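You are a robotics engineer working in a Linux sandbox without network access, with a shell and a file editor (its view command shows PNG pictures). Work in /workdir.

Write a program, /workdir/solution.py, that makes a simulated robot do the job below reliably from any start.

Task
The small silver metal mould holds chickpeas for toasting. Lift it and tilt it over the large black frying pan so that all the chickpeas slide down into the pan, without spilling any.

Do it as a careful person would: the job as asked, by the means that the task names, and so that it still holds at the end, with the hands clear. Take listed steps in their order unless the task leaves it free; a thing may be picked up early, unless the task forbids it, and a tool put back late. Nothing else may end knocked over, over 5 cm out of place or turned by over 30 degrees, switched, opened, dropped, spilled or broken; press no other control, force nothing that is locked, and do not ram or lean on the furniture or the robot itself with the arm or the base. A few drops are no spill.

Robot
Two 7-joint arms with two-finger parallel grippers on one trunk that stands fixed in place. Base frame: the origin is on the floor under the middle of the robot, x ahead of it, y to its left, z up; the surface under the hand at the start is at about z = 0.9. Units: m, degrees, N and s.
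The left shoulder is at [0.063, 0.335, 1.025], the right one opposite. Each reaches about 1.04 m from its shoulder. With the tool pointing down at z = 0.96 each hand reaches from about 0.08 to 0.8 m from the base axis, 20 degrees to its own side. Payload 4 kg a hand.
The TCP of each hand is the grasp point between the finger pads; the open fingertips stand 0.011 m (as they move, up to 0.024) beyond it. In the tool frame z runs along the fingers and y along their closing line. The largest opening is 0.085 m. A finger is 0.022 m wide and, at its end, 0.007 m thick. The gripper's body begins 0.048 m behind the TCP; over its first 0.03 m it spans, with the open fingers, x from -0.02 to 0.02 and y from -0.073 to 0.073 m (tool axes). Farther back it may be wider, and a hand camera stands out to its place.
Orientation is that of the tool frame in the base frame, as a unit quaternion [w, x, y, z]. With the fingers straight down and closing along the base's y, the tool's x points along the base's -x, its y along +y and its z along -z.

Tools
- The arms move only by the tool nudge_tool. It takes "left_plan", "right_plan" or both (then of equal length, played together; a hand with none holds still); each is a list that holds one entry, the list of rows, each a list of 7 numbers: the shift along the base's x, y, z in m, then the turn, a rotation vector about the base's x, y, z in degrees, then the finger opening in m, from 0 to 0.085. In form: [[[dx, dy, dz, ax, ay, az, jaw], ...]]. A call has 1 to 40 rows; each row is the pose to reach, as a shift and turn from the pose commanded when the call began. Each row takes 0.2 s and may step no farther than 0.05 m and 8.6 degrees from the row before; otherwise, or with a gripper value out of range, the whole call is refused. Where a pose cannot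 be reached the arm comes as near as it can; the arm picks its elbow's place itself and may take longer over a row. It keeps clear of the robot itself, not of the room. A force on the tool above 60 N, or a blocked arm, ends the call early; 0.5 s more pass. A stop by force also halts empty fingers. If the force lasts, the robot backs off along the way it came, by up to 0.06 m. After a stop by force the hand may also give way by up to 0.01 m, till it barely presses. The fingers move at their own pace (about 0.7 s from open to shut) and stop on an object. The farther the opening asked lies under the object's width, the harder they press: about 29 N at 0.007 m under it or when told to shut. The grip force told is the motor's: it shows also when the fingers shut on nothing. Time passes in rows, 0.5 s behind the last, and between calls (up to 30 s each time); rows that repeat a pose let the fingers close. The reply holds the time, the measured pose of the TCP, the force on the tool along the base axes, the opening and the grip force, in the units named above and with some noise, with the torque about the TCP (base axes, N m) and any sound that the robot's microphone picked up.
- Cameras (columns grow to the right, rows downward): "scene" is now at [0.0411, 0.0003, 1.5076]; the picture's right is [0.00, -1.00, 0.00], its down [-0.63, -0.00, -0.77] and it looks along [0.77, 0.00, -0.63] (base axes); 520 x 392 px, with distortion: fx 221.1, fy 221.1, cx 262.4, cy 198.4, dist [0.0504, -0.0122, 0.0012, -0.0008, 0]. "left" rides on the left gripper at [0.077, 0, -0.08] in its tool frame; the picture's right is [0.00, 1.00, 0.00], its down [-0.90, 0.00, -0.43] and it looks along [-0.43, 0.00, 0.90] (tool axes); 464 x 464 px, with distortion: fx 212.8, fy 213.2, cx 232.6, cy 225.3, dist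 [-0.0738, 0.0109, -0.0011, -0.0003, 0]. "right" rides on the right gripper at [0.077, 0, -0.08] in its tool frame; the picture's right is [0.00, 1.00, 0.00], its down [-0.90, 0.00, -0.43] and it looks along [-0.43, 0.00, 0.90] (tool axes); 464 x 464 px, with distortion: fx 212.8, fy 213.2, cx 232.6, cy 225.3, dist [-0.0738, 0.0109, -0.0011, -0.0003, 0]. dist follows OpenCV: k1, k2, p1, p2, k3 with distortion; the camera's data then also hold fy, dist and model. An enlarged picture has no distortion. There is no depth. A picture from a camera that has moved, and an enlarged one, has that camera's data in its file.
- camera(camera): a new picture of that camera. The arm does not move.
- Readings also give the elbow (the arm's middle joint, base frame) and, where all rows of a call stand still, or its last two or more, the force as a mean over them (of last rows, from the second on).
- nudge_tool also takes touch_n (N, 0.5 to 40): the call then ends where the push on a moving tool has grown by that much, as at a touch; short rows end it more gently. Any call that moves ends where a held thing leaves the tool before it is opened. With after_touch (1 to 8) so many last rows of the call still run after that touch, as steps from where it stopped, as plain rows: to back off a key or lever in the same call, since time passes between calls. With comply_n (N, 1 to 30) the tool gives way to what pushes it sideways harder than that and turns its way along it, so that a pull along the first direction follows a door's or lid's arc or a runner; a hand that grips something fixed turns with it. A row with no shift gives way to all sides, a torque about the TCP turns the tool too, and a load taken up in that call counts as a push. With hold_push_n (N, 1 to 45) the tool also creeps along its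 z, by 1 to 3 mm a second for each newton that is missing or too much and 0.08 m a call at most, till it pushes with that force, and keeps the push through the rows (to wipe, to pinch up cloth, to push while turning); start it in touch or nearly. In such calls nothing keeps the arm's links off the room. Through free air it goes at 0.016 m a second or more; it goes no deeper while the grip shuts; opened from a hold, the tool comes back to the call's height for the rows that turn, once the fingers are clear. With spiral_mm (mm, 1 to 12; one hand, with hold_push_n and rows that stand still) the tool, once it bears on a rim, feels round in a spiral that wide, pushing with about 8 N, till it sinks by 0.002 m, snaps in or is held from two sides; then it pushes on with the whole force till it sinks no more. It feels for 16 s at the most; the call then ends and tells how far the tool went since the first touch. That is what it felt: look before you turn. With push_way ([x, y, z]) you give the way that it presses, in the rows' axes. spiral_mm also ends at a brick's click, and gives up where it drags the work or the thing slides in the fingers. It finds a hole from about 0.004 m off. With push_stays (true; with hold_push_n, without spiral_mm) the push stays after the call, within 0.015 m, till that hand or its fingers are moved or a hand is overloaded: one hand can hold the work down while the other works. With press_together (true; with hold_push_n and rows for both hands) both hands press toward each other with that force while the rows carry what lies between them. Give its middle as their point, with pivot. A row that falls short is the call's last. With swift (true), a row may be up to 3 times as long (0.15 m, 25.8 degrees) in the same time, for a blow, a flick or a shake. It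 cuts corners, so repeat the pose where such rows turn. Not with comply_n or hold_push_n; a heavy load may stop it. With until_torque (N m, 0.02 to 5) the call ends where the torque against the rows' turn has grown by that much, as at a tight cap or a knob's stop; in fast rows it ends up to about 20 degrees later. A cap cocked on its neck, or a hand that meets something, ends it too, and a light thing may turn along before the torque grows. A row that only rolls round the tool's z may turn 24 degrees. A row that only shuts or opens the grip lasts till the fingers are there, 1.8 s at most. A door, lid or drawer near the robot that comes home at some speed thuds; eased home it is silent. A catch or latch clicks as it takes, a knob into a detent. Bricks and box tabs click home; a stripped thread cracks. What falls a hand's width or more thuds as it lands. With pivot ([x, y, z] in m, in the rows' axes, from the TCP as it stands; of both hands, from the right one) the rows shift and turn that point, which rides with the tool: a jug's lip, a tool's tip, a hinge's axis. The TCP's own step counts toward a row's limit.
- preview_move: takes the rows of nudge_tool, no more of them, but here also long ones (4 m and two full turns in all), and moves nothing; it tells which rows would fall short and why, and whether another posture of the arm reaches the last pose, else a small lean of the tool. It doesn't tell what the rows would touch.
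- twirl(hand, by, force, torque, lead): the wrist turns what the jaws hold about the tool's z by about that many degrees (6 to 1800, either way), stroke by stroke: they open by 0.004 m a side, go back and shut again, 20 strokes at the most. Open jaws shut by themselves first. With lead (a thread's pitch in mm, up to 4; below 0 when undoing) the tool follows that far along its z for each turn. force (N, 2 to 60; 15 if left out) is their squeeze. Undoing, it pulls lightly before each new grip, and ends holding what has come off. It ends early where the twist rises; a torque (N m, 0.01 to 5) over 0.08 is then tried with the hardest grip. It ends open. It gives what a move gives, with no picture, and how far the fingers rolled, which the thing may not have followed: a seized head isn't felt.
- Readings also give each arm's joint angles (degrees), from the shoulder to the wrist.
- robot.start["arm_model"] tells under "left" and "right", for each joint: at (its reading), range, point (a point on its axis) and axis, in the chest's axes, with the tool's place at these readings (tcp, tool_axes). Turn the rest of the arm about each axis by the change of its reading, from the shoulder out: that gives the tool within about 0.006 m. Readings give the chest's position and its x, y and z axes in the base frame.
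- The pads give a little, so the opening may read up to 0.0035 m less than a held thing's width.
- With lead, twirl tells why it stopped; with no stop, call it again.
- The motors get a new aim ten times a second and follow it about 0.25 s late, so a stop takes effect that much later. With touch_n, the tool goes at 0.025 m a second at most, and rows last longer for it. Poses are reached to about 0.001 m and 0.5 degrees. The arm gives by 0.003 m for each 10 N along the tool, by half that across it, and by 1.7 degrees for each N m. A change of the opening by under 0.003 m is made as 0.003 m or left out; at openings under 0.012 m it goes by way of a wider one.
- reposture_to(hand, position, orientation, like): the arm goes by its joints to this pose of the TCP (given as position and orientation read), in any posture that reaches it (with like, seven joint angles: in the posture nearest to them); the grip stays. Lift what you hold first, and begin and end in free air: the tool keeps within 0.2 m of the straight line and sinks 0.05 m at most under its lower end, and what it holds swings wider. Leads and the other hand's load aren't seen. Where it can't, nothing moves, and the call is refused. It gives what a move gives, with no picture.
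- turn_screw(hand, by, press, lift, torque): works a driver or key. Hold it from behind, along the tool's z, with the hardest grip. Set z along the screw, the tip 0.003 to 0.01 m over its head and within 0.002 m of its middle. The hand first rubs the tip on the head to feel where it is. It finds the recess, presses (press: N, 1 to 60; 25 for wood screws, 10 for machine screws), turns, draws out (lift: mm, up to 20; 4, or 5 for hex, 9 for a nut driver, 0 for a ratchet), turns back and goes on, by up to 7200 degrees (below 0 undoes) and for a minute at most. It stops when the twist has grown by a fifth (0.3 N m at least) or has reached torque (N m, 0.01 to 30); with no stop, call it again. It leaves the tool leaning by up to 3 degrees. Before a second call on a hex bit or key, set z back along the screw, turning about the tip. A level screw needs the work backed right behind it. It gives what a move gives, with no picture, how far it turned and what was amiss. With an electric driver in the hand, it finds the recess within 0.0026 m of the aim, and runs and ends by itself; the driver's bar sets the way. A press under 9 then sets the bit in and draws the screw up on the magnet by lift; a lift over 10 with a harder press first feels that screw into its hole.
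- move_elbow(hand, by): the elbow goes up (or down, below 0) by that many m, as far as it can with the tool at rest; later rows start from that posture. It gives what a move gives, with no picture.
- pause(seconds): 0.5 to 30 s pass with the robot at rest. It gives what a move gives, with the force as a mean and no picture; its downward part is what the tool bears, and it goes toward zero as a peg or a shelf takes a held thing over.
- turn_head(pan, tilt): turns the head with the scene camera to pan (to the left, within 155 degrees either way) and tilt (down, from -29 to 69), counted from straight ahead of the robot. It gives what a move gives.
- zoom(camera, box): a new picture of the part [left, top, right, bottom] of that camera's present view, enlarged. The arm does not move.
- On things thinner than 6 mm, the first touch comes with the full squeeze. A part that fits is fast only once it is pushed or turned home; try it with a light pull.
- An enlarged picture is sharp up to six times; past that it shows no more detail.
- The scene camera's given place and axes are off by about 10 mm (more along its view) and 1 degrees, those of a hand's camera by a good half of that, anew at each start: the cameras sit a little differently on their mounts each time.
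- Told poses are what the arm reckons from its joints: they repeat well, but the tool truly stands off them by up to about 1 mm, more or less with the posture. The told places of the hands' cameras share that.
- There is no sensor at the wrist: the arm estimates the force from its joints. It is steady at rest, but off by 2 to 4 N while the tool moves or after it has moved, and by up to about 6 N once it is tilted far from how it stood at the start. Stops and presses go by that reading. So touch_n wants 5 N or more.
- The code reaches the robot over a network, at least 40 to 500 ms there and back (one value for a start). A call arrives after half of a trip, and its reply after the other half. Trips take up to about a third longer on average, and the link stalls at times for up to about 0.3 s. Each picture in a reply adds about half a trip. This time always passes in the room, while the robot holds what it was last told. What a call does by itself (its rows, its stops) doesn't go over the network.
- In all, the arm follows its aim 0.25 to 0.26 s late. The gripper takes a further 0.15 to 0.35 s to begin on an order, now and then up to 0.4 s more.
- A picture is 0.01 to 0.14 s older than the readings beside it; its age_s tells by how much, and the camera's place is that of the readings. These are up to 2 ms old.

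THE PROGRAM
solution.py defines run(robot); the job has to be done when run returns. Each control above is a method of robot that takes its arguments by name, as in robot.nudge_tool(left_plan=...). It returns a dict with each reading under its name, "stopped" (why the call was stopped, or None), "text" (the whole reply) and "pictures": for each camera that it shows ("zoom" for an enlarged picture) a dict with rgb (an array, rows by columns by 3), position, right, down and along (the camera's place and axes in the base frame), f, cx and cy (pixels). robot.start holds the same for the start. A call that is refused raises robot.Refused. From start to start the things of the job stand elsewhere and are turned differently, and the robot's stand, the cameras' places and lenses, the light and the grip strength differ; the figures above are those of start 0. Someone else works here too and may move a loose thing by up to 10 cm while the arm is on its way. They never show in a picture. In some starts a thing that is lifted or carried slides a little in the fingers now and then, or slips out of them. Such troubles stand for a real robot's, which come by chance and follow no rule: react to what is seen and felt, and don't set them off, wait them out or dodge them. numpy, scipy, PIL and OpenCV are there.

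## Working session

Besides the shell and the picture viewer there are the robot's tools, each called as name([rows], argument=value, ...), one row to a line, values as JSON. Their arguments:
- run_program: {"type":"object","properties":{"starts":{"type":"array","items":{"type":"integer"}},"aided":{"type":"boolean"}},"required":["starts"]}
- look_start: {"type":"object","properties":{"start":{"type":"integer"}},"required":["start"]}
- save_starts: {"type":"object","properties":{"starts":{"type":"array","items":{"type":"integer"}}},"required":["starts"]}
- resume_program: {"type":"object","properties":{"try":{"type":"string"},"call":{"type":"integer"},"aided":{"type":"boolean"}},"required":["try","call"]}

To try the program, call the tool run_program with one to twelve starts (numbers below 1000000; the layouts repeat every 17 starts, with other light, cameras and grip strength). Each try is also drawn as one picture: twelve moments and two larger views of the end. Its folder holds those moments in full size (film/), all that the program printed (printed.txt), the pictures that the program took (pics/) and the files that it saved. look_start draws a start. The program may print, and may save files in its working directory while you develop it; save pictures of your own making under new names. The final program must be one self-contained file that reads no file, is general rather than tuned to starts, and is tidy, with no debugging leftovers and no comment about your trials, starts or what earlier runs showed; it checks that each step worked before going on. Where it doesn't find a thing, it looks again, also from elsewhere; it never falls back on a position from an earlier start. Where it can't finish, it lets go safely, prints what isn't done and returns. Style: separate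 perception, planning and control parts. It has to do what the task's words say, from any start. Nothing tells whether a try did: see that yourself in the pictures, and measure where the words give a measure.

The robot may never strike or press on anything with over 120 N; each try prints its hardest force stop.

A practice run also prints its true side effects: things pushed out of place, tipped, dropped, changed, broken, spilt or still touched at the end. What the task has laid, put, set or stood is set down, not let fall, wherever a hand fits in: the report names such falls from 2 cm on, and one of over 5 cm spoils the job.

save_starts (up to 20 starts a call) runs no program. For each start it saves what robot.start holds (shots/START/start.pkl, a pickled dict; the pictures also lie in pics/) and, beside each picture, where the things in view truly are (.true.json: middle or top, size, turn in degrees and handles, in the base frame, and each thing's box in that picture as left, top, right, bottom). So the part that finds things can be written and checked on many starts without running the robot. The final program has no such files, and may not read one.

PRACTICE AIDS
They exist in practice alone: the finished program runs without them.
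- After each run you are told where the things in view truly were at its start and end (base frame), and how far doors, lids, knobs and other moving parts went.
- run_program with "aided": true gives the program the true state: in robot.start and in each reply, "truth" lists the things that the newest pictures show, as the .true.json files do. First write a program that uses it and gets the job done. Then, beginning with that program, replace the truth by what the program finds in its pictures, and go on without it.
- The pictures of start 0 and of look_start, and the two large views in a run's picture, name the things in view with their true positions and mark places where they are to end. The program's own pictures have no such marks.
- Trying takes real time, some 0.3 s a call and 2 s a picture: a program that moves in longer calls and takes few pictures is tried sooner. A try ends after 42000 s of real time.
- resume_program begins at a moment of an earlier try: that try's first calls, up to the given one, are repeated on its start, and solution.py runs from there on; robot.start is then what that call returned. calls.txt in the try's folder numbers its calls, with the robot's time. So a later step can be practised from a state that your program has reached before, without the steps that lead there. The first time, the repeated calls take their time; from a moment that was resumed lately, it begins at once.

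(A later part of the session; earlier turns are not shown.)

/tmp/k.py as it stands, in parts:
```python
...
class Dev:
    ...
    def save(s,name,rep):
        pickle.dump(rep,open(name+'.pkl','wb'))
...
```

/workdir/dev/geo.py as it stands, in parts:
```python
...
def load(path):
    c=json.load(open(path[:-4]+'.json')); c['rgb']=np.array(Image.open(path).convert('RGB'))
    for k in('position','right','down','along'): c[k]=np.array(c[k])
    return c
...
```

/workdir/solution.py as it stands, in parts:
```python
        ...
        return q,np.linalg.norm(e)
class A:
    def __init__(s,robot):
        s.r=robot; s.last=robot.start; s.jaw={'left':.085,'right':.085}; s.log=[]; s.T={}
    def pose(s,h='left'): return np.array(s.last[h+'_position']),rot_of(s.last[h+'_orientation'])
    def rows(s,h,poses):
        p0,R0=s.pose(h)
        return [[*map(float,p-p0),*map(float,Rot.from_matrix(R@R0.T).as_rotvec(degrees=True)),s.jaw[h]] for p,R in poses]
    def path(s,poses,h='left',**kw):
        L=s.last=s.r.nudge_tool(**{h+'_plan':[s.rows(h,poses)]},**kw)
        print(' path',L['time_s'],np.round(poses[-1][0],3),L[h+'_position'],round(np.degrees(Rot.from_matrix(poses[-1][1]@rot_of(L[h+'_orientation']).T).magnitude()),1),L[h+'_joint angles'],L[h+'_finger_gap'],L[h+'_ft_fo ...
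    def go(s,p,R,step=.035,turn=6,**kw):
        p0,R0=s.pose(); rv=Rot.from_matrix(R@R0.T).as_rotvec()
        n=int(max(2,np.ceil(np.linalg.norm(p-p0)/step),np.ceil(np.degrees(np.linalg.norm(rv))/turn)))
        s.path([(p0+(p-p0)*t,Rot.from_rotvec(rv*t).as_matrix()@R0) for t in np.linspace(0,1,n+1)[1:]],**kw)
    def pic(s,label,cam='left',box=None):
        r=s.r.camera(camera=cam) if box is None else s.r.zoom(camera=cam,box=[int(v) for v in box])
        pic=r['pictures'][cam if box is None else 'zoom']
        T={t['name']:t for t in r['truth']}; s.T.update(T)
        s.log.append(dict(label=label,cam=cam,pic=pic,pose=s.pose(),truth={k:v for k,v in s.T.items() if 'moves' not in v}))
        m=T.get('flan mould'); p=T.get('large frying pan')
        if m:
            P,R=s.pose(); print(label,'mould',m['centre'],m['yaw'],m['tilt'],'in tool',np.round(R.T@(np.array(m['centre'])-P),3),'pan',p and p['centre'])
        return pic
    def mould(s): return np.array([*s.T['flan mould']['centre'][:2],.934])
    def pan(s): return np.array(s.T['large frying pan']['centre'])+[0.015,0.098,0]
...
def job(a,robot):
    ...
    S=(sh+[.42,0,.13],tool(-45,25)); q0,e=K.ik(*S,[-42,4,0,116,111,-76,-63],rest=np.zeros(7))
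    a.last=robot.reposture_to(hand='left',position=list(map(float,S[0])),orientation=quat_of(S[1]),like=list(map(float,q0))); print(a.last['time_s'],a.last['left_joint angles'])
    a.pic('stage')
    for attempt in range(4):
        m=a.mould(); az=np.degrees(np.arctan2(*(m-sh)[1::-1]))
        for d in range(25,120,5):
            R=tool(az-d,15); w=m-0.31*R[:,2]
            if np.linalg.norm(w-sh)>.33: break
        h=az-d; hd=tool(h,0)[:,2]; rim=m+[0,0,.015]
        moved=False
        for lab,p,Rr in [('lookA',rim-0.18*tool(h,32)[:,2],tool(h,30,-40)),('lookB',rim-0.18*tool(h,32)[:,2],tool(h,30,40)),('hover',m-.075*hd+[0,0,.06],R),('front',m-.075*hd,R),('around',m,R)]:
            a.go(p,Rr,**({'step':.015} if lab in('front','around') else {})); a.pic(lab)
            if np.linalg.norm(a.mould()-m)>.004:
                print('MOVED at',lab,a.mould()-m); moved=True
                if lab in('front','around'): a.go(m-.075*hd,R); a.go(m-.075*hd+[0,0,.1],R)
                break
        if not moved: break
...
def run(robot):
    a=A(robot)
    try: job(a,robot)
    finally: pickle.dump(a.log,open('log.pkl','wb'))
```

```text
half_tilt_scene mould [0.767, -0.151, 1.034] -133.0 41 in tool [-0.008  0.001  0.004] pan [0.787, -0.233, 0.951]
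 path 47.2 [ 0.767 -0.155  0.997] [0.7674, -0.1549, 0.9964] 0.3 [27.3, 51.3, -16.3, 57.8, 26.6, 23.4, 59.4] 0.0707 [-2.0, 0.2, 0.4] None []
 path 54.2 [ 0.767 -0.155  0.997] [0.7676, -0.1547, 0.9968] 0.4 [20.8, 53.9, -32.5, 57.8, 50.3, 27.3, 124.1] 0.0703 [-1.5, -0.6, 0.2] None []
 path 55.7 [ 0.768 -0.155  0.997] [0.7671, -0.1551, 0.9972] 0.0 [20.8, 53.9, -32.5, 57.9, 50.3, 27.3, 124.1] 0.0703 [-1.6, -0.8, 0.0] None []
tilted mould [0.775, -0.157, 1.001] 61.0 121 in tool [-0.008 -0.001  0.003] pan [0.787, -0.233, 0.951]
tilted_scene mould [0.775, -0.157, 1.001] 61.0 121 in tool [-0.008 -0.001  0.003] pan [0.787, -0.233, 0.951]
 path 60.9 [ 0.767 -0.155  1.04 ] [0.7667, -0.1551, 1.0399] 0.4 [29.7, 48.6, -10.8, 54.3, 14.3, 27.8, 27.4] 0.0633 [-1.0, -0.7, 1.0] None []
 path 63.1 [ 0.767 -0.155  1.055] [0.7669, -0.1543, 1.0554] 0.2 [31.1, 46.1, -5.3, 79.4, -3.0, -20.4, 6.4] 0.0633 [-0.6, -1.4, 1.4] None []
after mould [0.771, -0.158, 1.049] -95.0 2 in tool [-0.005  0.001  0.007] pan [0.787, -0.233, 0.951]
 path 67.8 [0.396 0.364 1.054] [0.3958, 0.3634, 1.0546] 0.2 [-66.8, 26.4, -11.8, 122.8, 122.4, -85.9, -30.1] 0.0623 [-0.7, -0.4, -0.4] None []
back mould [0.398, 0.359, 1.049] -120.0 4 in tool [-0.004  0.     0.006] pan [0.787, -0.233, 0.951]
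 path 69.7 [0.396 0.364 0.946] [0.3962, 0.3644, 0.9448] 0.4 [-65.1, 43.4, -10.1, 125.8, 121.8, -74.4, -14.1] 0.0623 [-1.1, -1.6, -0.7] None []
 path 71.6 [0.396 0.364 0.926] [0.3961, 0.364, 0.9298] 0.1 [-65.1, 46.1, -10.0, 125.9, 121.4, -73.0, -11.3] 0.0623 [-0.9, -1.7, -0.9] stopped in row 5 (left hand): the force on the tool changed by as much as was asked; the commanded pose now lies on the row's line, as far along as the tool got []
 path 73.0 [0.396 0.364 0.93 ] [0.3961, 0.3639, 0.9299] 0.2 [-65.1, 46.1, -10.0, 125.8, 121.4, -73.0, -11.3] 0.0851 [-0.8, -1.7, -1.1] None []
 path 74.6 [0.358 0.429 0.937] [0.3573, 0.4291, 0.9372] 0.2 [-71.8, 45.8, -5.5, 118.5, 131.1, -82.0, -15.0] 0.0851 [-0.4, -1.8, -1.2] None []
 path 76.8 [0.319 0.496 1.044] [0.3207, 0.4953, 1.0435] 0.6 [-72.6, 25.5, -0.4, 105.6, 140.1, -96.4, -34.6] 0.0851 [-2.4, -0.1, -0.8] None []
released mould [0.398, 0.36, 0.924] -120.0 0 in tool [-0.026 -0.     0.195] pan [0.787, -0.233, 0.951]
end_pan mould [0.398, 0.36, 0.924] -120.0 0 in tool [-0.026 -0.     0.195] pan [0.787, -0.233, 0.951]

start 10: the program ran to its end; ended at 73 s after 45 calls; force stops 0; side effects: none; picture: runs/004_start10/film.png
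truly, at the start (base frame, m): flan mould middle [0.756, 0.235, 0.924], turned -147.0 degrees; large frying pan middle [0.837, -0.283, 0.951], turned -98.0 degrees; oven function knob middle [0.412, -0.223, 0.8], turned to 0.0 degrees (shut 0.0, open 180.0); oven temperature knob middle [0.412, -0.293, 0.8], turned to 0.0 degrees (shut 0.0, open 275.0); dishwasher power button middle [0.388, 0.513, 0.783], slid to -0.0 (shut 0.0, open 0.002); dishwasher eco button middle [0.388, 0.469, 0.783], slid to -0.0 (shut 0.0, open 0.002)
truly, at the end (base frame, m): flan mould middle [0.751, 0.236, 0.924], turned -155.0 degrees; large frying pan middle [0.837, -0.283, 0.951], turned -98.0 degrees; tongs arm middle [0.876, 0.439, 0.996], turned to 0.2 degrees (shut 0.0, open 18.0); kitchen tongs middle [0.904, 0.432, 1.02], turned 167.0 degrees; nylon scraper middle [0.891, 0.509, 1.011], turned 73.0 degrees; salt jar middle [0.938, 0.367, 0.959], turned -90.0 degrees; utensil crock middle [0.915, 0.493, 0.97], turned -90.0 degrees; nylon serving spoon middle [0.94, 0.457, 1.044], turned -53.0 degrees; wooden fork middle [0.902, 0.526, 1.029], turned 88.0 degrees; dishwasher quick button middle [0.388, 0.373, 0.783], slid to -0.0 (shut 0.0, open 0.002); dishwasher intensive button middle [0.388, 0.405, 0.783], slid to -0.0 (shut 0.0, open 0.002); wooden spatula middle [0.964, 0.47, 1.067], turned -27.0 degrees; dishwasher auto button middle [0.388, 0.437, 0.783], slid to -0.0 (shut 0.0, open 0.002); plastic cooking spoon middle [0.925, 0.537, 1.047], turned 101.0 degrees; dishwasher delay button middle [0.388, 0.176, 0.783], slid to -0.0 (shut 0.0, open 0.002); dishwasher eco button middle [0.388, 0.469, 0.783], slid to -0.0 (shut 0.0, open 0.002)
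truly, parts that move: oven function knob turns from 0 (shut) to 180 (open) degrees: 0 at the start, 0 to 0 on the way, 0 at the end; oven temperature knob turns from 0 (shut) to 275 (open) degrees: 0 at the start, 0 to 0 on the way, 0 at the end; dishwasher power button slides from 0 (shut) to 2 (open) mm: -0 at the start, -0 to -0 on the way, -0 at the end; dishwasher eco button slides from 0 (shut) to 2 (open) mm: -0 at the start, -0 to -0 on the way, -0 at the end; front right ring knob turns from 0 (shut) to 240 (open) degrees: 0 at the start, 0 to 0 on the way, 0 at the end; back right ring knob turns from 0 (shut) to 240 (open) degrees: 0 at the start, 0 to 0 on the way, 0 at the end; back left ring knob turns from 0 (shut) to 240 (open) degrees: 0 at the start, 0 to 0 on the way, 0 at the end; dishwasher quick button slides from 0 (shut) to 2 (open) mm: -0 at the start, -0 to -0 on the way, -0 at the end
 [ 0.817 -0.205  1.04 ] [0.8171, -0.2053, 1.0401] 0.3 [32.2, 61.9, -14.1, 28.0, 16.9, 38.9, 29.4] 0.0599 [1.5, 0.3, 0.0] None []
half_tilt mould [0.817, -0.207, 1.041] -173.0 43 in tool [0.002 0.    0.   ] pan [0.837, -0.283, 0.951]
half_tilt_scene mould [0.817, -0.207, 1.04] -173.0 43 in tool [0.001 0.001 0.001] pan [0.837, -0.283, 0.951]
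 path 44.2 [ 0.817 -0.205  1.   ] [0.8169, -0.2044, 0.9997] 0.2 [30.3, 63.0, -19.4, 33.8, 25.5, 33.3, 65.7] 0.0599 [2.5, -0.1, -0.9] None []
 path 50.9 [ 0.817 -0.205  1.   ] [0.8176, -0.2046, 1.0007] 0.3 [27.7, 64.4, -31.0, 33.6, 40.1, 35.0, 134.6] 0.0572 [1.3, 0.8, -0.6] None []
 path 53.1 [ 0.818 -0.205  1.001] [0.8164, -0.2052, 0.9992] 0.1 [27.7, 64.3, -30.7, 34.1, 40.3, 34.5, 134.2] 0.0572 [1.9, 0.3, 0.5] None []
tilted mould [0.81, -0.205, 0.995] 93.0 127 in tool [ 0.007  0.    -0.002] pan [0.837, -0.283, 0.951]
tilted_scene mould [0.81, -0.205, 0.995] 93.0 127 in tool [ 0.007  0.    -0.002] pan [0.837, -0.283, 0.951]
 path 58.2 [ 0.817 -0.205  1.04 ] [0.8183, -0.2043, 1.0398] 0.2 [31.7, 62.0, -14.9, 27.9, 17.0, 38.8, 29.9] 0.0572 [2.1, -0.2, -0.7] None []
 path 60.3 [ 0.817 -0.205  1.055] [0.8163, -0.2046, 1.0559] 0.3 [35.3, 54.5, 0.8, 60.6, 5.2, -10.1, -5.6] 0.0572 [1.7, -1.4, -1.5] None []
after mould [0.817, -0.206, 1.063] -155.0 7 in tool [ 0.007  0.001 -0.   ] pan [0.837, -0.283, 0.951]
 path 64.2 [0.756 0.235 1.054] [0.7559, 0.2344, 1.0542] 0.3 [-24.8, 37.7, -24.2, 102.5, 60.9, -36.0, -27.7] 0.0537 [2.5, -1.5, -0.7] None []
back mould [0.757, 0.233, 1.068] -153.0 10 in tool [ 0.014  0.001 -0.002] pan [0.837, -0.283, 0.951]
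 path 66.0 [0.756 0.235 0.946] [0.7564, 0.2351, 0.9456] 0.3 [-21.7, 50.2, -19.4, 105.4, 50.3, -46.8, -9.9] 0.0537 [1.5, 0.3, 1.4] None []
 path 67.6 [0.756 0.235 0.926] [0.7563, 0.2346, 0.9294] 0.7 [-21.0, 51.6, -18.6, 105.2, 49.7, -47.1, -8.2] 0.0537 [1.2, 0.6, 4.3] None []
 path 69.5 [0.756 0.235 0.929] [0.7562, 0.2344, 0.9294] 0.1 [-21.0, 51.6, -18.7, 105.2, 49.7, -47.0, -8.2] 0.0853 [1.5, 0.2, 0.6] None []
 path 70.9 [0.693 0.276 0.937] [0.6926, 0.2763, 0.9337] 0.5 [-28.7, 48.7, -17.9, 116.0, 53.8, -54.5, -5.6] 0.0853 [3.4, -1.2, -0.1] None []
 path 72.7 [0.628 0.318 1.044] [0.6285, 0.3189, 1.0445] 0.3 [-38.9, 22.2, -22.5, 113.8, 93.6, -36.6, -55.3] 0.0853 [1.3, -0.4, -0.3] None []
released mould [0.751, 0.236, 0.924] -155.0 0 in tool [-0.031  0.003  0.188] pan [0.837, -0.283, 0.951]
end_pan mould [0.751, 0.236, 0.924] -155.0 0 in tool [-0.031  0.003  0.188] pan [0.837, -0.283, 0.951]

start 13: the program ran to its end; ended at 77 s after 45 calls; force stops 0; side effects: none; picture: runs/004_start13/film.png
truly, at the start (base frame, m): flan mould middle [0.362, 0.253, 0.924], turned 85.0 degrees; large frying pan middle [0.787, -0.333, 0.951], turned -98.0 degrees; oven function knob middle [0.362, -0.273, 0.8], turned to 0.0 degrees (shut 0.0, open 180.0); dishwasher delay button middle [0.338, 0.126, 0.783], slid to -0.0 (shut 0.0, open 0.002); dishwasher half load button middle [0.338, 0.089, 0.783], slid to -0.0 (shut 0.0, open 0.002); oven temperature knob middle [0.362, -0.343, 0.8], turned to 0.0 degrees (shut 0.0, open 275.0)
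truly, at the end (base frame, m): flan mould middle [0.362, 0.254, 0.924], turned 94.0 degrees; large frying pan middle [0.787, -0.333, 0.951], turned -98.0 degrees; dishwasher eco button middle [0.338, 0.419, 0.783], slid to -0.0 (shut 0.0, open 0.002); dishwasher auto button middle [0.338, 0.387, 0.783], slid to -0.0 (shut 0.0, open 0.002); dishwasher intensive button middle [0.338, 0.355, 0.783], slid to -0.0 (shut 0.0, open 0.002); dishwasher power button middle [0.338, 0.463, 0.783], slid to -0.0 (shut 0.0, open 0.002); dishwasher quick button middle [0.338, 0.323, 0.783], slid to -0.0 (shut 0.0, open 0.002); saucepan middle [0.551, -0.452, 0.967], turned 75.0 degrees; dishwasher delay button middle [0.338, 0.126, 0.783], slid to -0.0 (shut 0.0, open 0.002); sponge middle [0.41, -0.8, 0.916]; dishwasher half load button middle [0.338, 0.089, 0.783], slid to -0.0 (shut 0.0, open 0.002); back right ring knob middle [0.362, -0.561, 0.8], turned to 0.0 degrees (shut 0.0, open 240.0); back left ring knob middle [0.362, -0.492, 0.8], turned to 0.0 degrees (shut 0.0, open 240.0); front right ring knob middle [0.362, -0.63, 0.8], turned to 0.0 degrees (shut 0.0, open 240.0); front left ring knob middle [0.362, -0.423, 0.8], turned to 0.0 degrees (shut 0.0, open 240.0)
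truly, parts that move: oven function knob turns from 0 (shut) to 180 (open) degrees: 0 at the start, 0 to 0 on the way, 0 at the end; dishwasher delay button slides from 0 (shut) to 2 (open) mm: -0 at the start, -0 to -0 on the way, -0 at the end; dishwasher half load button slides from 0 (shut) to 2 (open) mm: -0 at the start, -0 to -0 on the way, -0 at the end; oven temperature knob turns from 0 (shut) to 275 (open) degrees: 0 at the start, 0 to 0 on the way, 0 at the end; back right ring knob turns from 0 (shut) to 240 (open) degrees: 0 at the start, 0 to 0 on the way, 0 at the end; back left ring knob turns from 0 (shut) to 240 (open) degrees: 0 at the start, 0 to 0 on the way, 0 at the end; front right ring knob turns from 0 (shut) to 240 (open) degrees: 0 at the start, 0 to 0 on the way, 0 at the end; front left ring knob turns from 0 (shut) to 240 (open) degrees: 0 at the start, 0 to 0 on the way, 0 at the end
034] 129.0 38 in tool [-0.005  0.001  0.004] pan [0.787, -0.333, 0.951]
half_tilt_scene mould [0.768, -0.253, 1.033] 129.0 37 in tool [-0.005  0.002  0.004] pan [0.787, -0.333, 0.951]
 path 46.6 [ 0.767 -0.255  0.997] [0.7666, -0.2549, 0.9969] 0.2 [34.5, 62.2, -19.0, 34.6, 23.7, 35.1, 66.9] 0.0644 [-0.1, 1.4, 1.2] None []
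 path 53.6 [ 0.767 -0.255  0.997] [0.7674, -0.2551, 0.9977] 0.3 [31.8, 64.0, -31.7, 33.6, 39.0, 37.6, 139.9] 0.0644 [-0.5, 0.9, -0.5] None []
 path 55.0 [ 0.767 -0.255  0.998] [0.7674, -0.2549, 0.9974] 0.0 [31.8, 64.0, -31.7, 33.7, 39.0, 37.6, 139.9] 0.0644 [-0.5, 0.8, -0.2] None []
tilted mould [0.773, -0.256, 0.998] 129.0 118 in tool [-0.005  0.001  0.003] pan [0.787, -0.333, 0.951]
tilted_scene mould [0.773, -0.256, 0.998] 129.0 118 in tool [-0.005  0.001  0.003] pan [0.787, -0.333, 0.951]
 path 60.7 [ 0.767 -0.255  1.04 ] [0.7667, -0.2551, 1.0409] 0.6 [36.7, 61.5, -14.1, 26.8, 16.4, 42.8, 30.4] 0.0644 [-0.6, 1.8, -1.2] None []
 path 62.9 [ 0.767 -0.255  1.055] [0.7672, -0.254, 1.0547] 0.3 [38.6, 53.4, -1.4, 63.6, 0.6, -12.3, 0.4] 0.0644 [-1.0, 1.2, 0.1] None []
after mould [0.768, -0.257, 1.049] 140.0 2 in tool [-0.005  0.002  0.004] pan [0.787, -0.333, 0.951]
 path 68.2 [0.362 0.253 1.054] [0.362, 0.2524, 1.0532] 0.3 [-57.3, 29.2, -25.2, 120.9, 130.0, -83.9, -33.5] 0.0625 [1.2, 1.5, 0.7] None []
back mould [0.362, 0.251, 1.051] 95.0 2 in tool [-0.002  0.     0.002] pan [0.787, -0.333, 0.951]
 path 70.1 [0.362 0.253 0.946] [0.3622, 0.2529, 0.9461] 0.2 [-54.9, 46.0, -22.6, 123.9, 132.0, -70.0, -20.4] 0.0625 [0.7, 1.3, 1.2] None []
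 path 72.0 [0.362 0.253 0.926] [0.3619, 0.2528, 0.9296] 0.2 [-54.5, 48.5, -22.0, 124.0, 132.0, -68.3, -18.5] 0.0625 [-0.6, 2.0, 0.6] stopped in row 6 (left hand): the force on the tool changed by as much as was asked; the commanded pose now lies on the row's line, as far along as the tool got []
 path 73.4 [0.362 0.253 0.93 ] [0.3619, 0.2528, 0.9296] 0.0 [-54.5, 48.6, -22.0, 124.0, 132.0, -68.3, -18.5] 0.0851 [-0.6, 2.0, 0.9] None []
 path 74.9 [0.356 0.328 0.937] [0.356, 0.3284, 0.9374] 0.5 [-59.6, 48.1, -17.4, 114.9, 140.4, -79.7, -22.7] 0.0851 [0.5, 0.8, 1.0] None []
 path 76.3 [0.349 0.405 1.044] [0.3495, 0.4041, 1.0452] 0.4 [-63.4, 28.0, -15.8, 102.3, 146.2, -95.8, -37.6] 0.0851 [-0.1, 0.7, -0.1] None []
released mould [0.362, 0.254, 0.924] 94.0 0 in tool [-0.03   0.001  0.191] pan [0.787, -0.333, 0.951]
end_pan mould [0.362, 0.254, 0.924] 94.0 0 in tool [-0.03   0.001  0.191] pan [0.787, -0.333, 0.951]

start 14: the program ran to its end; ended at 93 s after 45 calls; force stops 0; side effects: none; picture: runs/004_start14/film.png
truly, at the start (base frame, m): flan mould middle [0.646, 0.161, 0.924], turned -115.0 degrees; large frying pan middle [0.837, -0.333, 0.951], turned -98.0 degrees; oven function knob middle [0.412, -0.273, 0.8], turned to 0.0 degrees (shut 0.0, open 180.0); dishwasher delay button middle [0.388, 0.126, 0.783], slid to -0.0 (shut 0.0, open 0.002); dishwasher half load button middle [0.388, 0.089, 0.783], slid to -0.0 (shut 0.0, open 0.002); oven temperature knob middle [0.412, -0.343, 0.8], turned to 0.0 degrees (shut 0.0, open 275.0)
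truly, at the end (base frame, m): flan mould middle [0.649, 0.156, 0.924], turned -104.0 degrees; large frying pan middle [0.837, -0.333, 0.951], turned -98.0 degrees; dishwasher quick button middle [0.388, 0.323, 0.783], slid to -0.0 (shut 0.0, open 0.002); dishwasher intensive button middle [0.388, 0.355, 0.783], slid to -0.0 (shut 0.0, open 0.002); dishwasher auto button middle [0.388, 0.387, 0.783], slid to -0.0 (shut 0.0, open 0.002); dishwasher delay button middle [0.388, 0.126, 0.783], slid to -0.0 (shut 0.0, open 0.002); dishwasher eco button middle [0.388, 0.419, 0.783], slid to -0.0 (shut 0.0, open 0.002); dishwasher half load button middle [0.388, 0.089, 0.783], slid to -0.0 (shut 0.0, open 0.002); dishwasher power button middle [0.388, 0.463, 0.783], slid to -0.0 (shut 0.0, open 0.002); tongs arm middle [0.876, 0.389, 0.996], turned to 0.2 degrees (shut 0.0, open 18.0); kitchen tongs middle [0.904, 0.382, 1.02], turned 167.0 degrees; dishwasher start button middle [0.388, -0.009, 0.783], slid to -0.0 (shut 0.0, open 0.002); saucepan middle [0.601, -0.452, 0.967], turned 75.0 degrees; nylon scraper middle [0.891, 0.46, 1.011], turned 73.0 degrees; sponge middle [0.46, -0.8, 0.916]; salt jar middle [0.938, 0.317, 0.959], turned -90.0 degrees
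truly, parts that move: oven function knob turns from 0 (shut) to 180 (open) degrees: 0 at the start, 0 to 0 on the way, 0 at the end; dishwasher delay button slides from 0 (shut) to 2 (open) mm: -0 at the start, -0 to -0 on the way, -0 at the end; dishwasher half load button slides from 0 (shut) to 2 (open) mm: -0 at the start, -0 to -0 on the way, -0 at the end; oven temperature knob turns from 0 (shut) to 275 (open) degrees: 0 at the start, 0 to 0 on the way, 0 at the end; back right ring knob turns from 0 (shut) to 240 (open) degrees: 0 at the start, 0 to 0 on the way, 0 at the end; back left ring knob turns from 0 (shut) to 240 (open) degrees: 0 at the start, 0 to 0 on the way, 0 at the end; front right ring knob turns from 0 (shut) to 240 (open) degrees: 0 at the start, 0 to 0 on the way, 0 at the end; dishwasher power button slides from 0 (shut) to 2 (open) mm: -0 at the start, -0 to -0 on the way, -0 at the end
] -129.0 36 in tool [-0.009 -0.     0.003] pan [0.837, -0.333, 0.951]
half_tilt_scene mould [0.82, -0.25, 1.031] -129.0 36 in tool [-0.009 -0.     0.003] pan [0.837, -0.333, 0.951]
 path 59.3 [ 0.817 -0.255  1.01 ] [0.8165, -0.2548, 1.0106] 0.3 [32.3, 65.7, -21.8, 32.1, 30.6, 25.7, 62.9] 0.0707 [0.1, -0.6, -1.2] None []
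 path 65.5 [ 0.817 -0.255  1.01 ] [0.8176, -0.2542, 1.0102] 0.2 [30.3, 67.1, -32.0, 31.5, 44.7, 27.7, 121.8] 0.0648 [-1.6, -1.3, -2.0] None []
 path 67.3 [ 0.818 -0.254  1.01 ] [0.8174, -0.2546, 1.0099] 0.1 [30.3, 67.2, -31.9, 31.5, 44.7, 27.7, 121.7] 0.0648 [-1.7, -1.1, -1.7] None []
tilted mould [0.828, -0.256, 1.01] 49.0 116 in tool [-0.007  0.001  0.008] pan [0.837, -0.333, 0.951]
tilted_scene mould [0.828, -0.256, 1.01] 49.0 116 in tool [-0.007  0.001  0.008] pan [0.837, -0.333, 0.951]
 path 73.4 [ 0.817 -0.255  1.04 ] [0.817, -0.2549, 1.0392] 0.2 [34.2, 64.6, -16.0, 28.2, 21.2, 29.4, 27.2] 0.0648 [-1.6, -0.1, -1.2] None []
 path 75.8 [ 0.817 -0.255  1.055] [0.8162, -0.2546, 1.0567] 0.4 [37.9, 59.0, 1.5, 50.9, 13.8, -5.5, -14.7] 0.0648 [0.5, -2.3, -1.8] None []
after mould [0.82, -0.26, 1.048] -99.0 4 in tool [-0.007  0.002  0.008] pan [0.837, -0.333, 0.951]
 path 80.1 [0.646 0.161 1.054] [0.6461, 0.1601, 1.053] 0.5 [-16.3, 28.5, -15.9, 119.5, 57.6, -47.7, -23.5] 0.0648 [-1.0, -1.8, -2.4] None []
back mould [0.65, 0.155, 1.044] -102.0 3 in tool [-0.007  0.001  0.008] pan [0.837, -0.333, 0.951]
 path 83.0 [0.646 0.161 0.946] [0.646, 0.1613, 0.9461] 0.4 [-14.4, 44.5, -12.9, 122.3, 50.1, -59.2, -5.1] 0.0648 [0.7, -2.0, -0.4] None []
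 path 85.3 [0.646 0.161 0.926] [0.6462, 0.161, 0.9343] 0.4 [-14.1, 46.4, -12.6, 122.3, 49.3, -60.5, -2.9] 0.0648 [-1.9, -2.5, -0.9] stopped in row 6 (left hand): the force on the tool changed by as much as was asked; the commanded pose now lies on the row's line, as far along as the tool got []
 path 87.1 [0.646 0.161 0.934] [0.6462, 0.161, 0.9343] 0.5 [-14.1, 46.1, -12.7, 122.2, 49.6, -59.8, -3.6] 0.0853 [-1.2, -2.5, -1.8] None []
 path 89.7 [0.59  0.211 0.937] [0.5902, 0.2103, 0.937] 0.5 [-22.2, 44.4, -10.4, 131.6, 56.1, -66.6, 0.5] 0.0853 [1.4, -3.5, -2.2] None []
 path 91.6 [0.532 0.262 1.044] [0.5314, 0.2622, 1.0446] 0.3 [-31.0, 12.3, -10.1, 126.6, 94.1, -48.8, -49.9] 0.0853 [-0.2, -0.4, -0.9] None []
released mould [0.649, 0.156, 0.924] -104.0 0 in tool [-0.025  0.001  0.198] pan [0.837, -0.333, 0.951]
end_pan mould [0.649, 0.156, 0.924] -104.0 0 in tool [-0.025  0.001  0.198] pan [0.837, -0.333, 0.951]
```

```bash
cd /workdir; python3 - <<'EOF'
import re,glob
for s in [1,2,3,4,5,6,7,8,9,10,13,14]:
    L=open(f'runs/004_start{s}/printed.txt').read().split('\n'); gap=None; out=[]
    for l in L:
        if l.startswith(' path'):
            gap=re.search(r'\] (0\.\d+) \[',l).group(1)
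        m=re.match(r'(gripped|lifted|before_pan|above_pan|half_tilt|tilted|after|back) mould \[.*?\] (\S+) (\d+) in tool \[\s*(\S+)\s+(\S+)\s+(\S+)\s*\]',l)
        if m: out.append(f"{float(gap)*1000:.0f}/{float(m.group(4))*1000:.0f}")
        if m and m.group(1)=='gripped': y=m.group(2)
        if 'MOVED' in l: out.append(l)
    print(s,' '.join(out))
import pickle,numpy as np
for s in [1,2,3,4,5,6,7,8,9,10,13,14]:
    lg=pickle.load(open(f'runs/004_start{s}/log.pkl','rb'))
    o=[]
    for e in lg:
        if e['label'] in('around','gripped','back'):
            R=e['pose'][1]; h=np.degrees(np.arctan2(R[1,2],R[0,2])); o.append(round((e['truth']['flan mould']['yaw']-h)%60))
    print(s,'yaw rel. heading mod 60',o)
EOF
P=runs/004_start2/pics; ls $P/*.png | wc -l; python3 - <<'EOF'
import pickle,numpy as np
from PIL import Image,ImageDraw
W=Image.new('RGB',(6*260,4*230))
for j,s in enumerate([2,6,10,3]):
    lg={e['label']:e for e in pickle.load(open(f'/workdir/runs/004_start{s}/log.pkl','rb'))}
    for i,l in enumerate(['around','gripped','lifted','above_pan','after','back']):
        im=Image.fromarray(lg[l]['pic']['rgb']).crop((100,170,360,400)); ImageDraw.Draw(im).text((3,3),f'{s} {l}',fill=(255,255,0)); W.paste(im,(i*260,j*230))
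W.save('/tmp/a.png')
EOF
```

```text
1 300/-10 300/-9 400/-8 200/-9 300/-9 0/-9 200/-9 400/-9
2 300/-10 400/-6 300/3 200/3 200/3 100/2 400/7 500/9
3 400/-10 200/-10 200/-9 200/-10 300/-10 200/-11 400/-9 100/-10
4 200/-10 300/-9 300/-10 500/-9 200/-9 0/-9 200/-10 200/-9
5 400/-10 400/-9 300/-7 300/-6 100/-7 200/-9 200/-7 500/-2
6 500/-9 500/-5 400/-1 300/-1 200/1 200/0 300/3 100/3
7 300/-10 200/-9 300/-10 600/-9 200/-10 100/-10 200/-9 200/-9
8 300/-9 500/-8 300/-7 400/-8 200/-8 100/-8 200/-8 300/-9
9 300/-10 400/-9 300/-9 200/-9 300/-8 0/-8 200/-5 200/-4
10 300/-9 600/-3 500/-3 300/-3 300/2 100/7 300/7 300/14
13 300/-8 200/-8 200/-9 200/-5 300/-5 0/-5 300/-5 300/-2
14 300/-9 100/-9 300/-10 200/-9 400/-9 100/-7 400/-7 500/-7
1 yaw rel. heading mod 60 [39, 39, 39]
2 yaw rel. heading mod 60 [56, 59, 60]
3 yaw rel. heading mod 60 [33, 33, 33]
4 yaw rel. heading mod 60 [34, 34, 34]
5 yaw rel. heading mod 60 [59, 58, 59]
6 yaw rel. heading mod 60 [12, 2, 1]
7 yaw rel. heading mod 60 [56, 58, 58]
8 yaw rel. heading mod 60 [55, 60, 60]
9 yaw rel. heading mod 60 [44, 44, 60]
10 yaw rel. heading mod 60 [6, 1, 60]
13 yaw rel. heading mod 60 [50, 58, 0]
14 yaw rel. heading mod 60 [47, 47, 59]
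24
```

View /tmp/a.png

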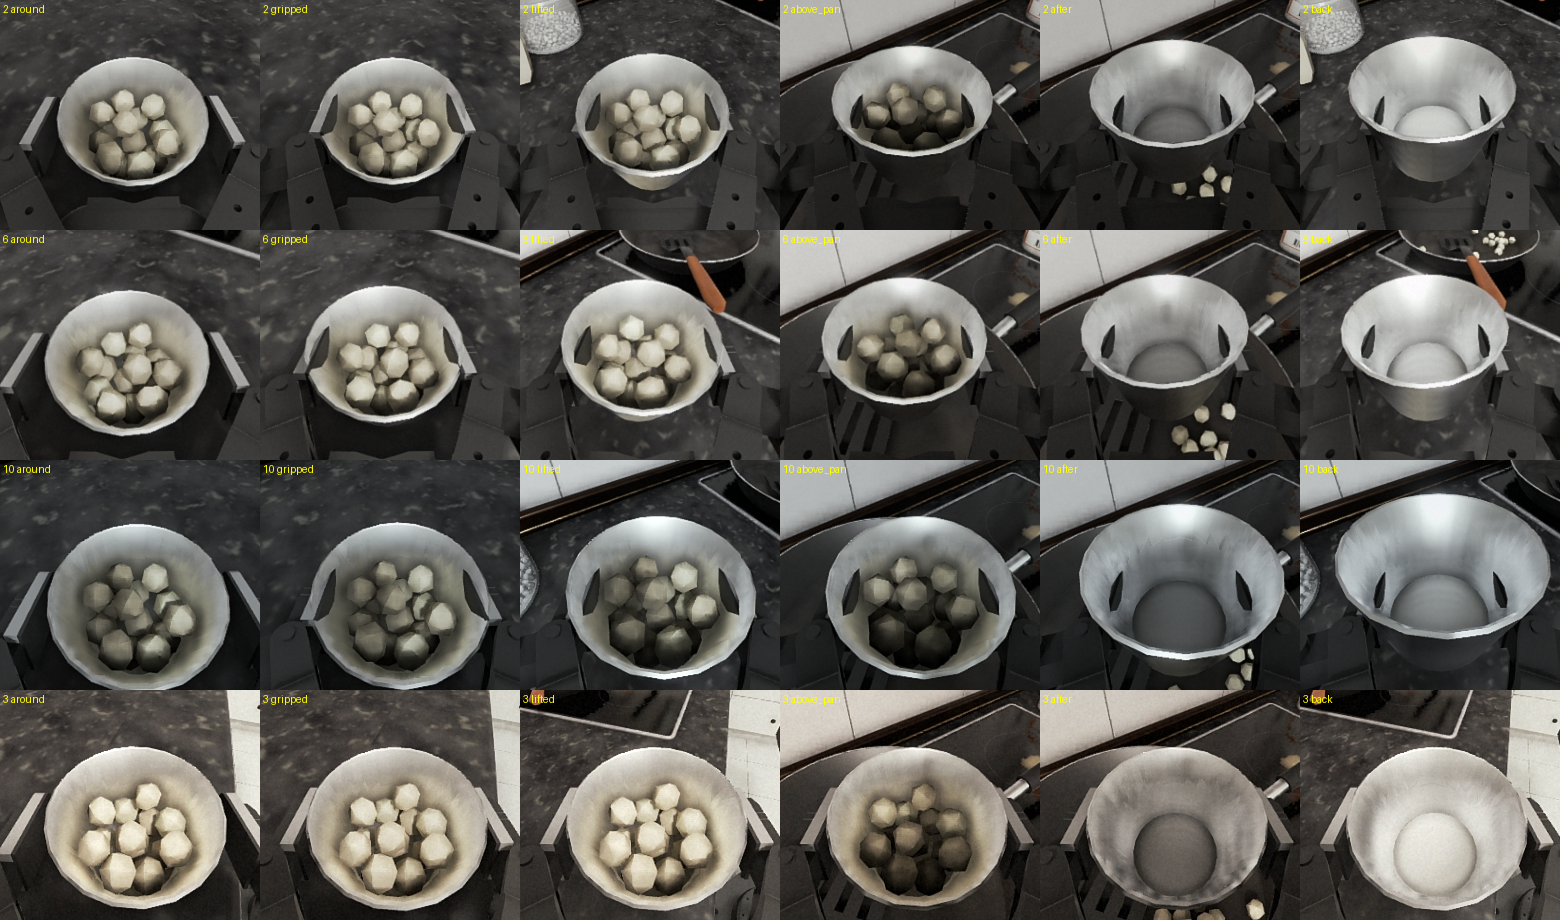

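```bash
cd /workdir; cp solution.py dev/collect1.py; python3 - <<'EOF'
s=open('/workdir/solution.py').read()
s=s.replace("def mould(s): return np.array([*s.T['flan mould']['centre'][:2],.934])","def mould(s): return np.array([*s.T['flan mould']['centre'][:2],GZ])")
s=s.replace("class A:","GZ=0.944\nLOG=[]\ndef print(*a): LOG.append(' '.join(map(str,a)))\nclass A:")
s=s.replace("rim=m+[0,0,.015]","rim=m+[0,0,.949-GZ]")
s=s.replace("        return pic\ndef","        return pic\ndef") 
s=s.replace("P,R=s.pose(); print(label,","P,R=s.pose(); v=R.T@(np.array(m['centre'])-P)*1000; s.brief.append((label,f\"{label[:5]}:{s.last['left_finger_gap']*1000:.1f}/{v[0]:.0f},{v[2]:.0f}/{m['tilt']}\")); print(label,")
s=s.replace("s.log=[];","s.log=[]; s.brief=[];")
s=s.replace("    finally: pickle.dump(a.log,open('log.pkl','wb'))","""    finally:
        pickle.dump(a.log,open('log.pkl','wb')); open('long.txt','w').write('\\n'.join(LOG))
        import sys; sys.stdout.write(' '.join(t for l,t in a.brief if l in('gripped','lifted','before_pan','above_pan','half_tilt','tilted','after','back'))+'\\n'+'\\n'.join(l[:200] for l in LOG if 'MOVED' in l or 'left the' in l)+'\\n')""")
open('/workdir/solution.py','w').write(s)
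EOF
grep -n "GZ" solution.py | head
```

```text
53:GZ=0.944
79:    def mould(s): return np.array([*s.T['flan mould']['centre'][:2],GZ])
105:        h=az-d; hd=tool(h,0)[:,2]; rim=m+[0,0,.949-GZ]
```

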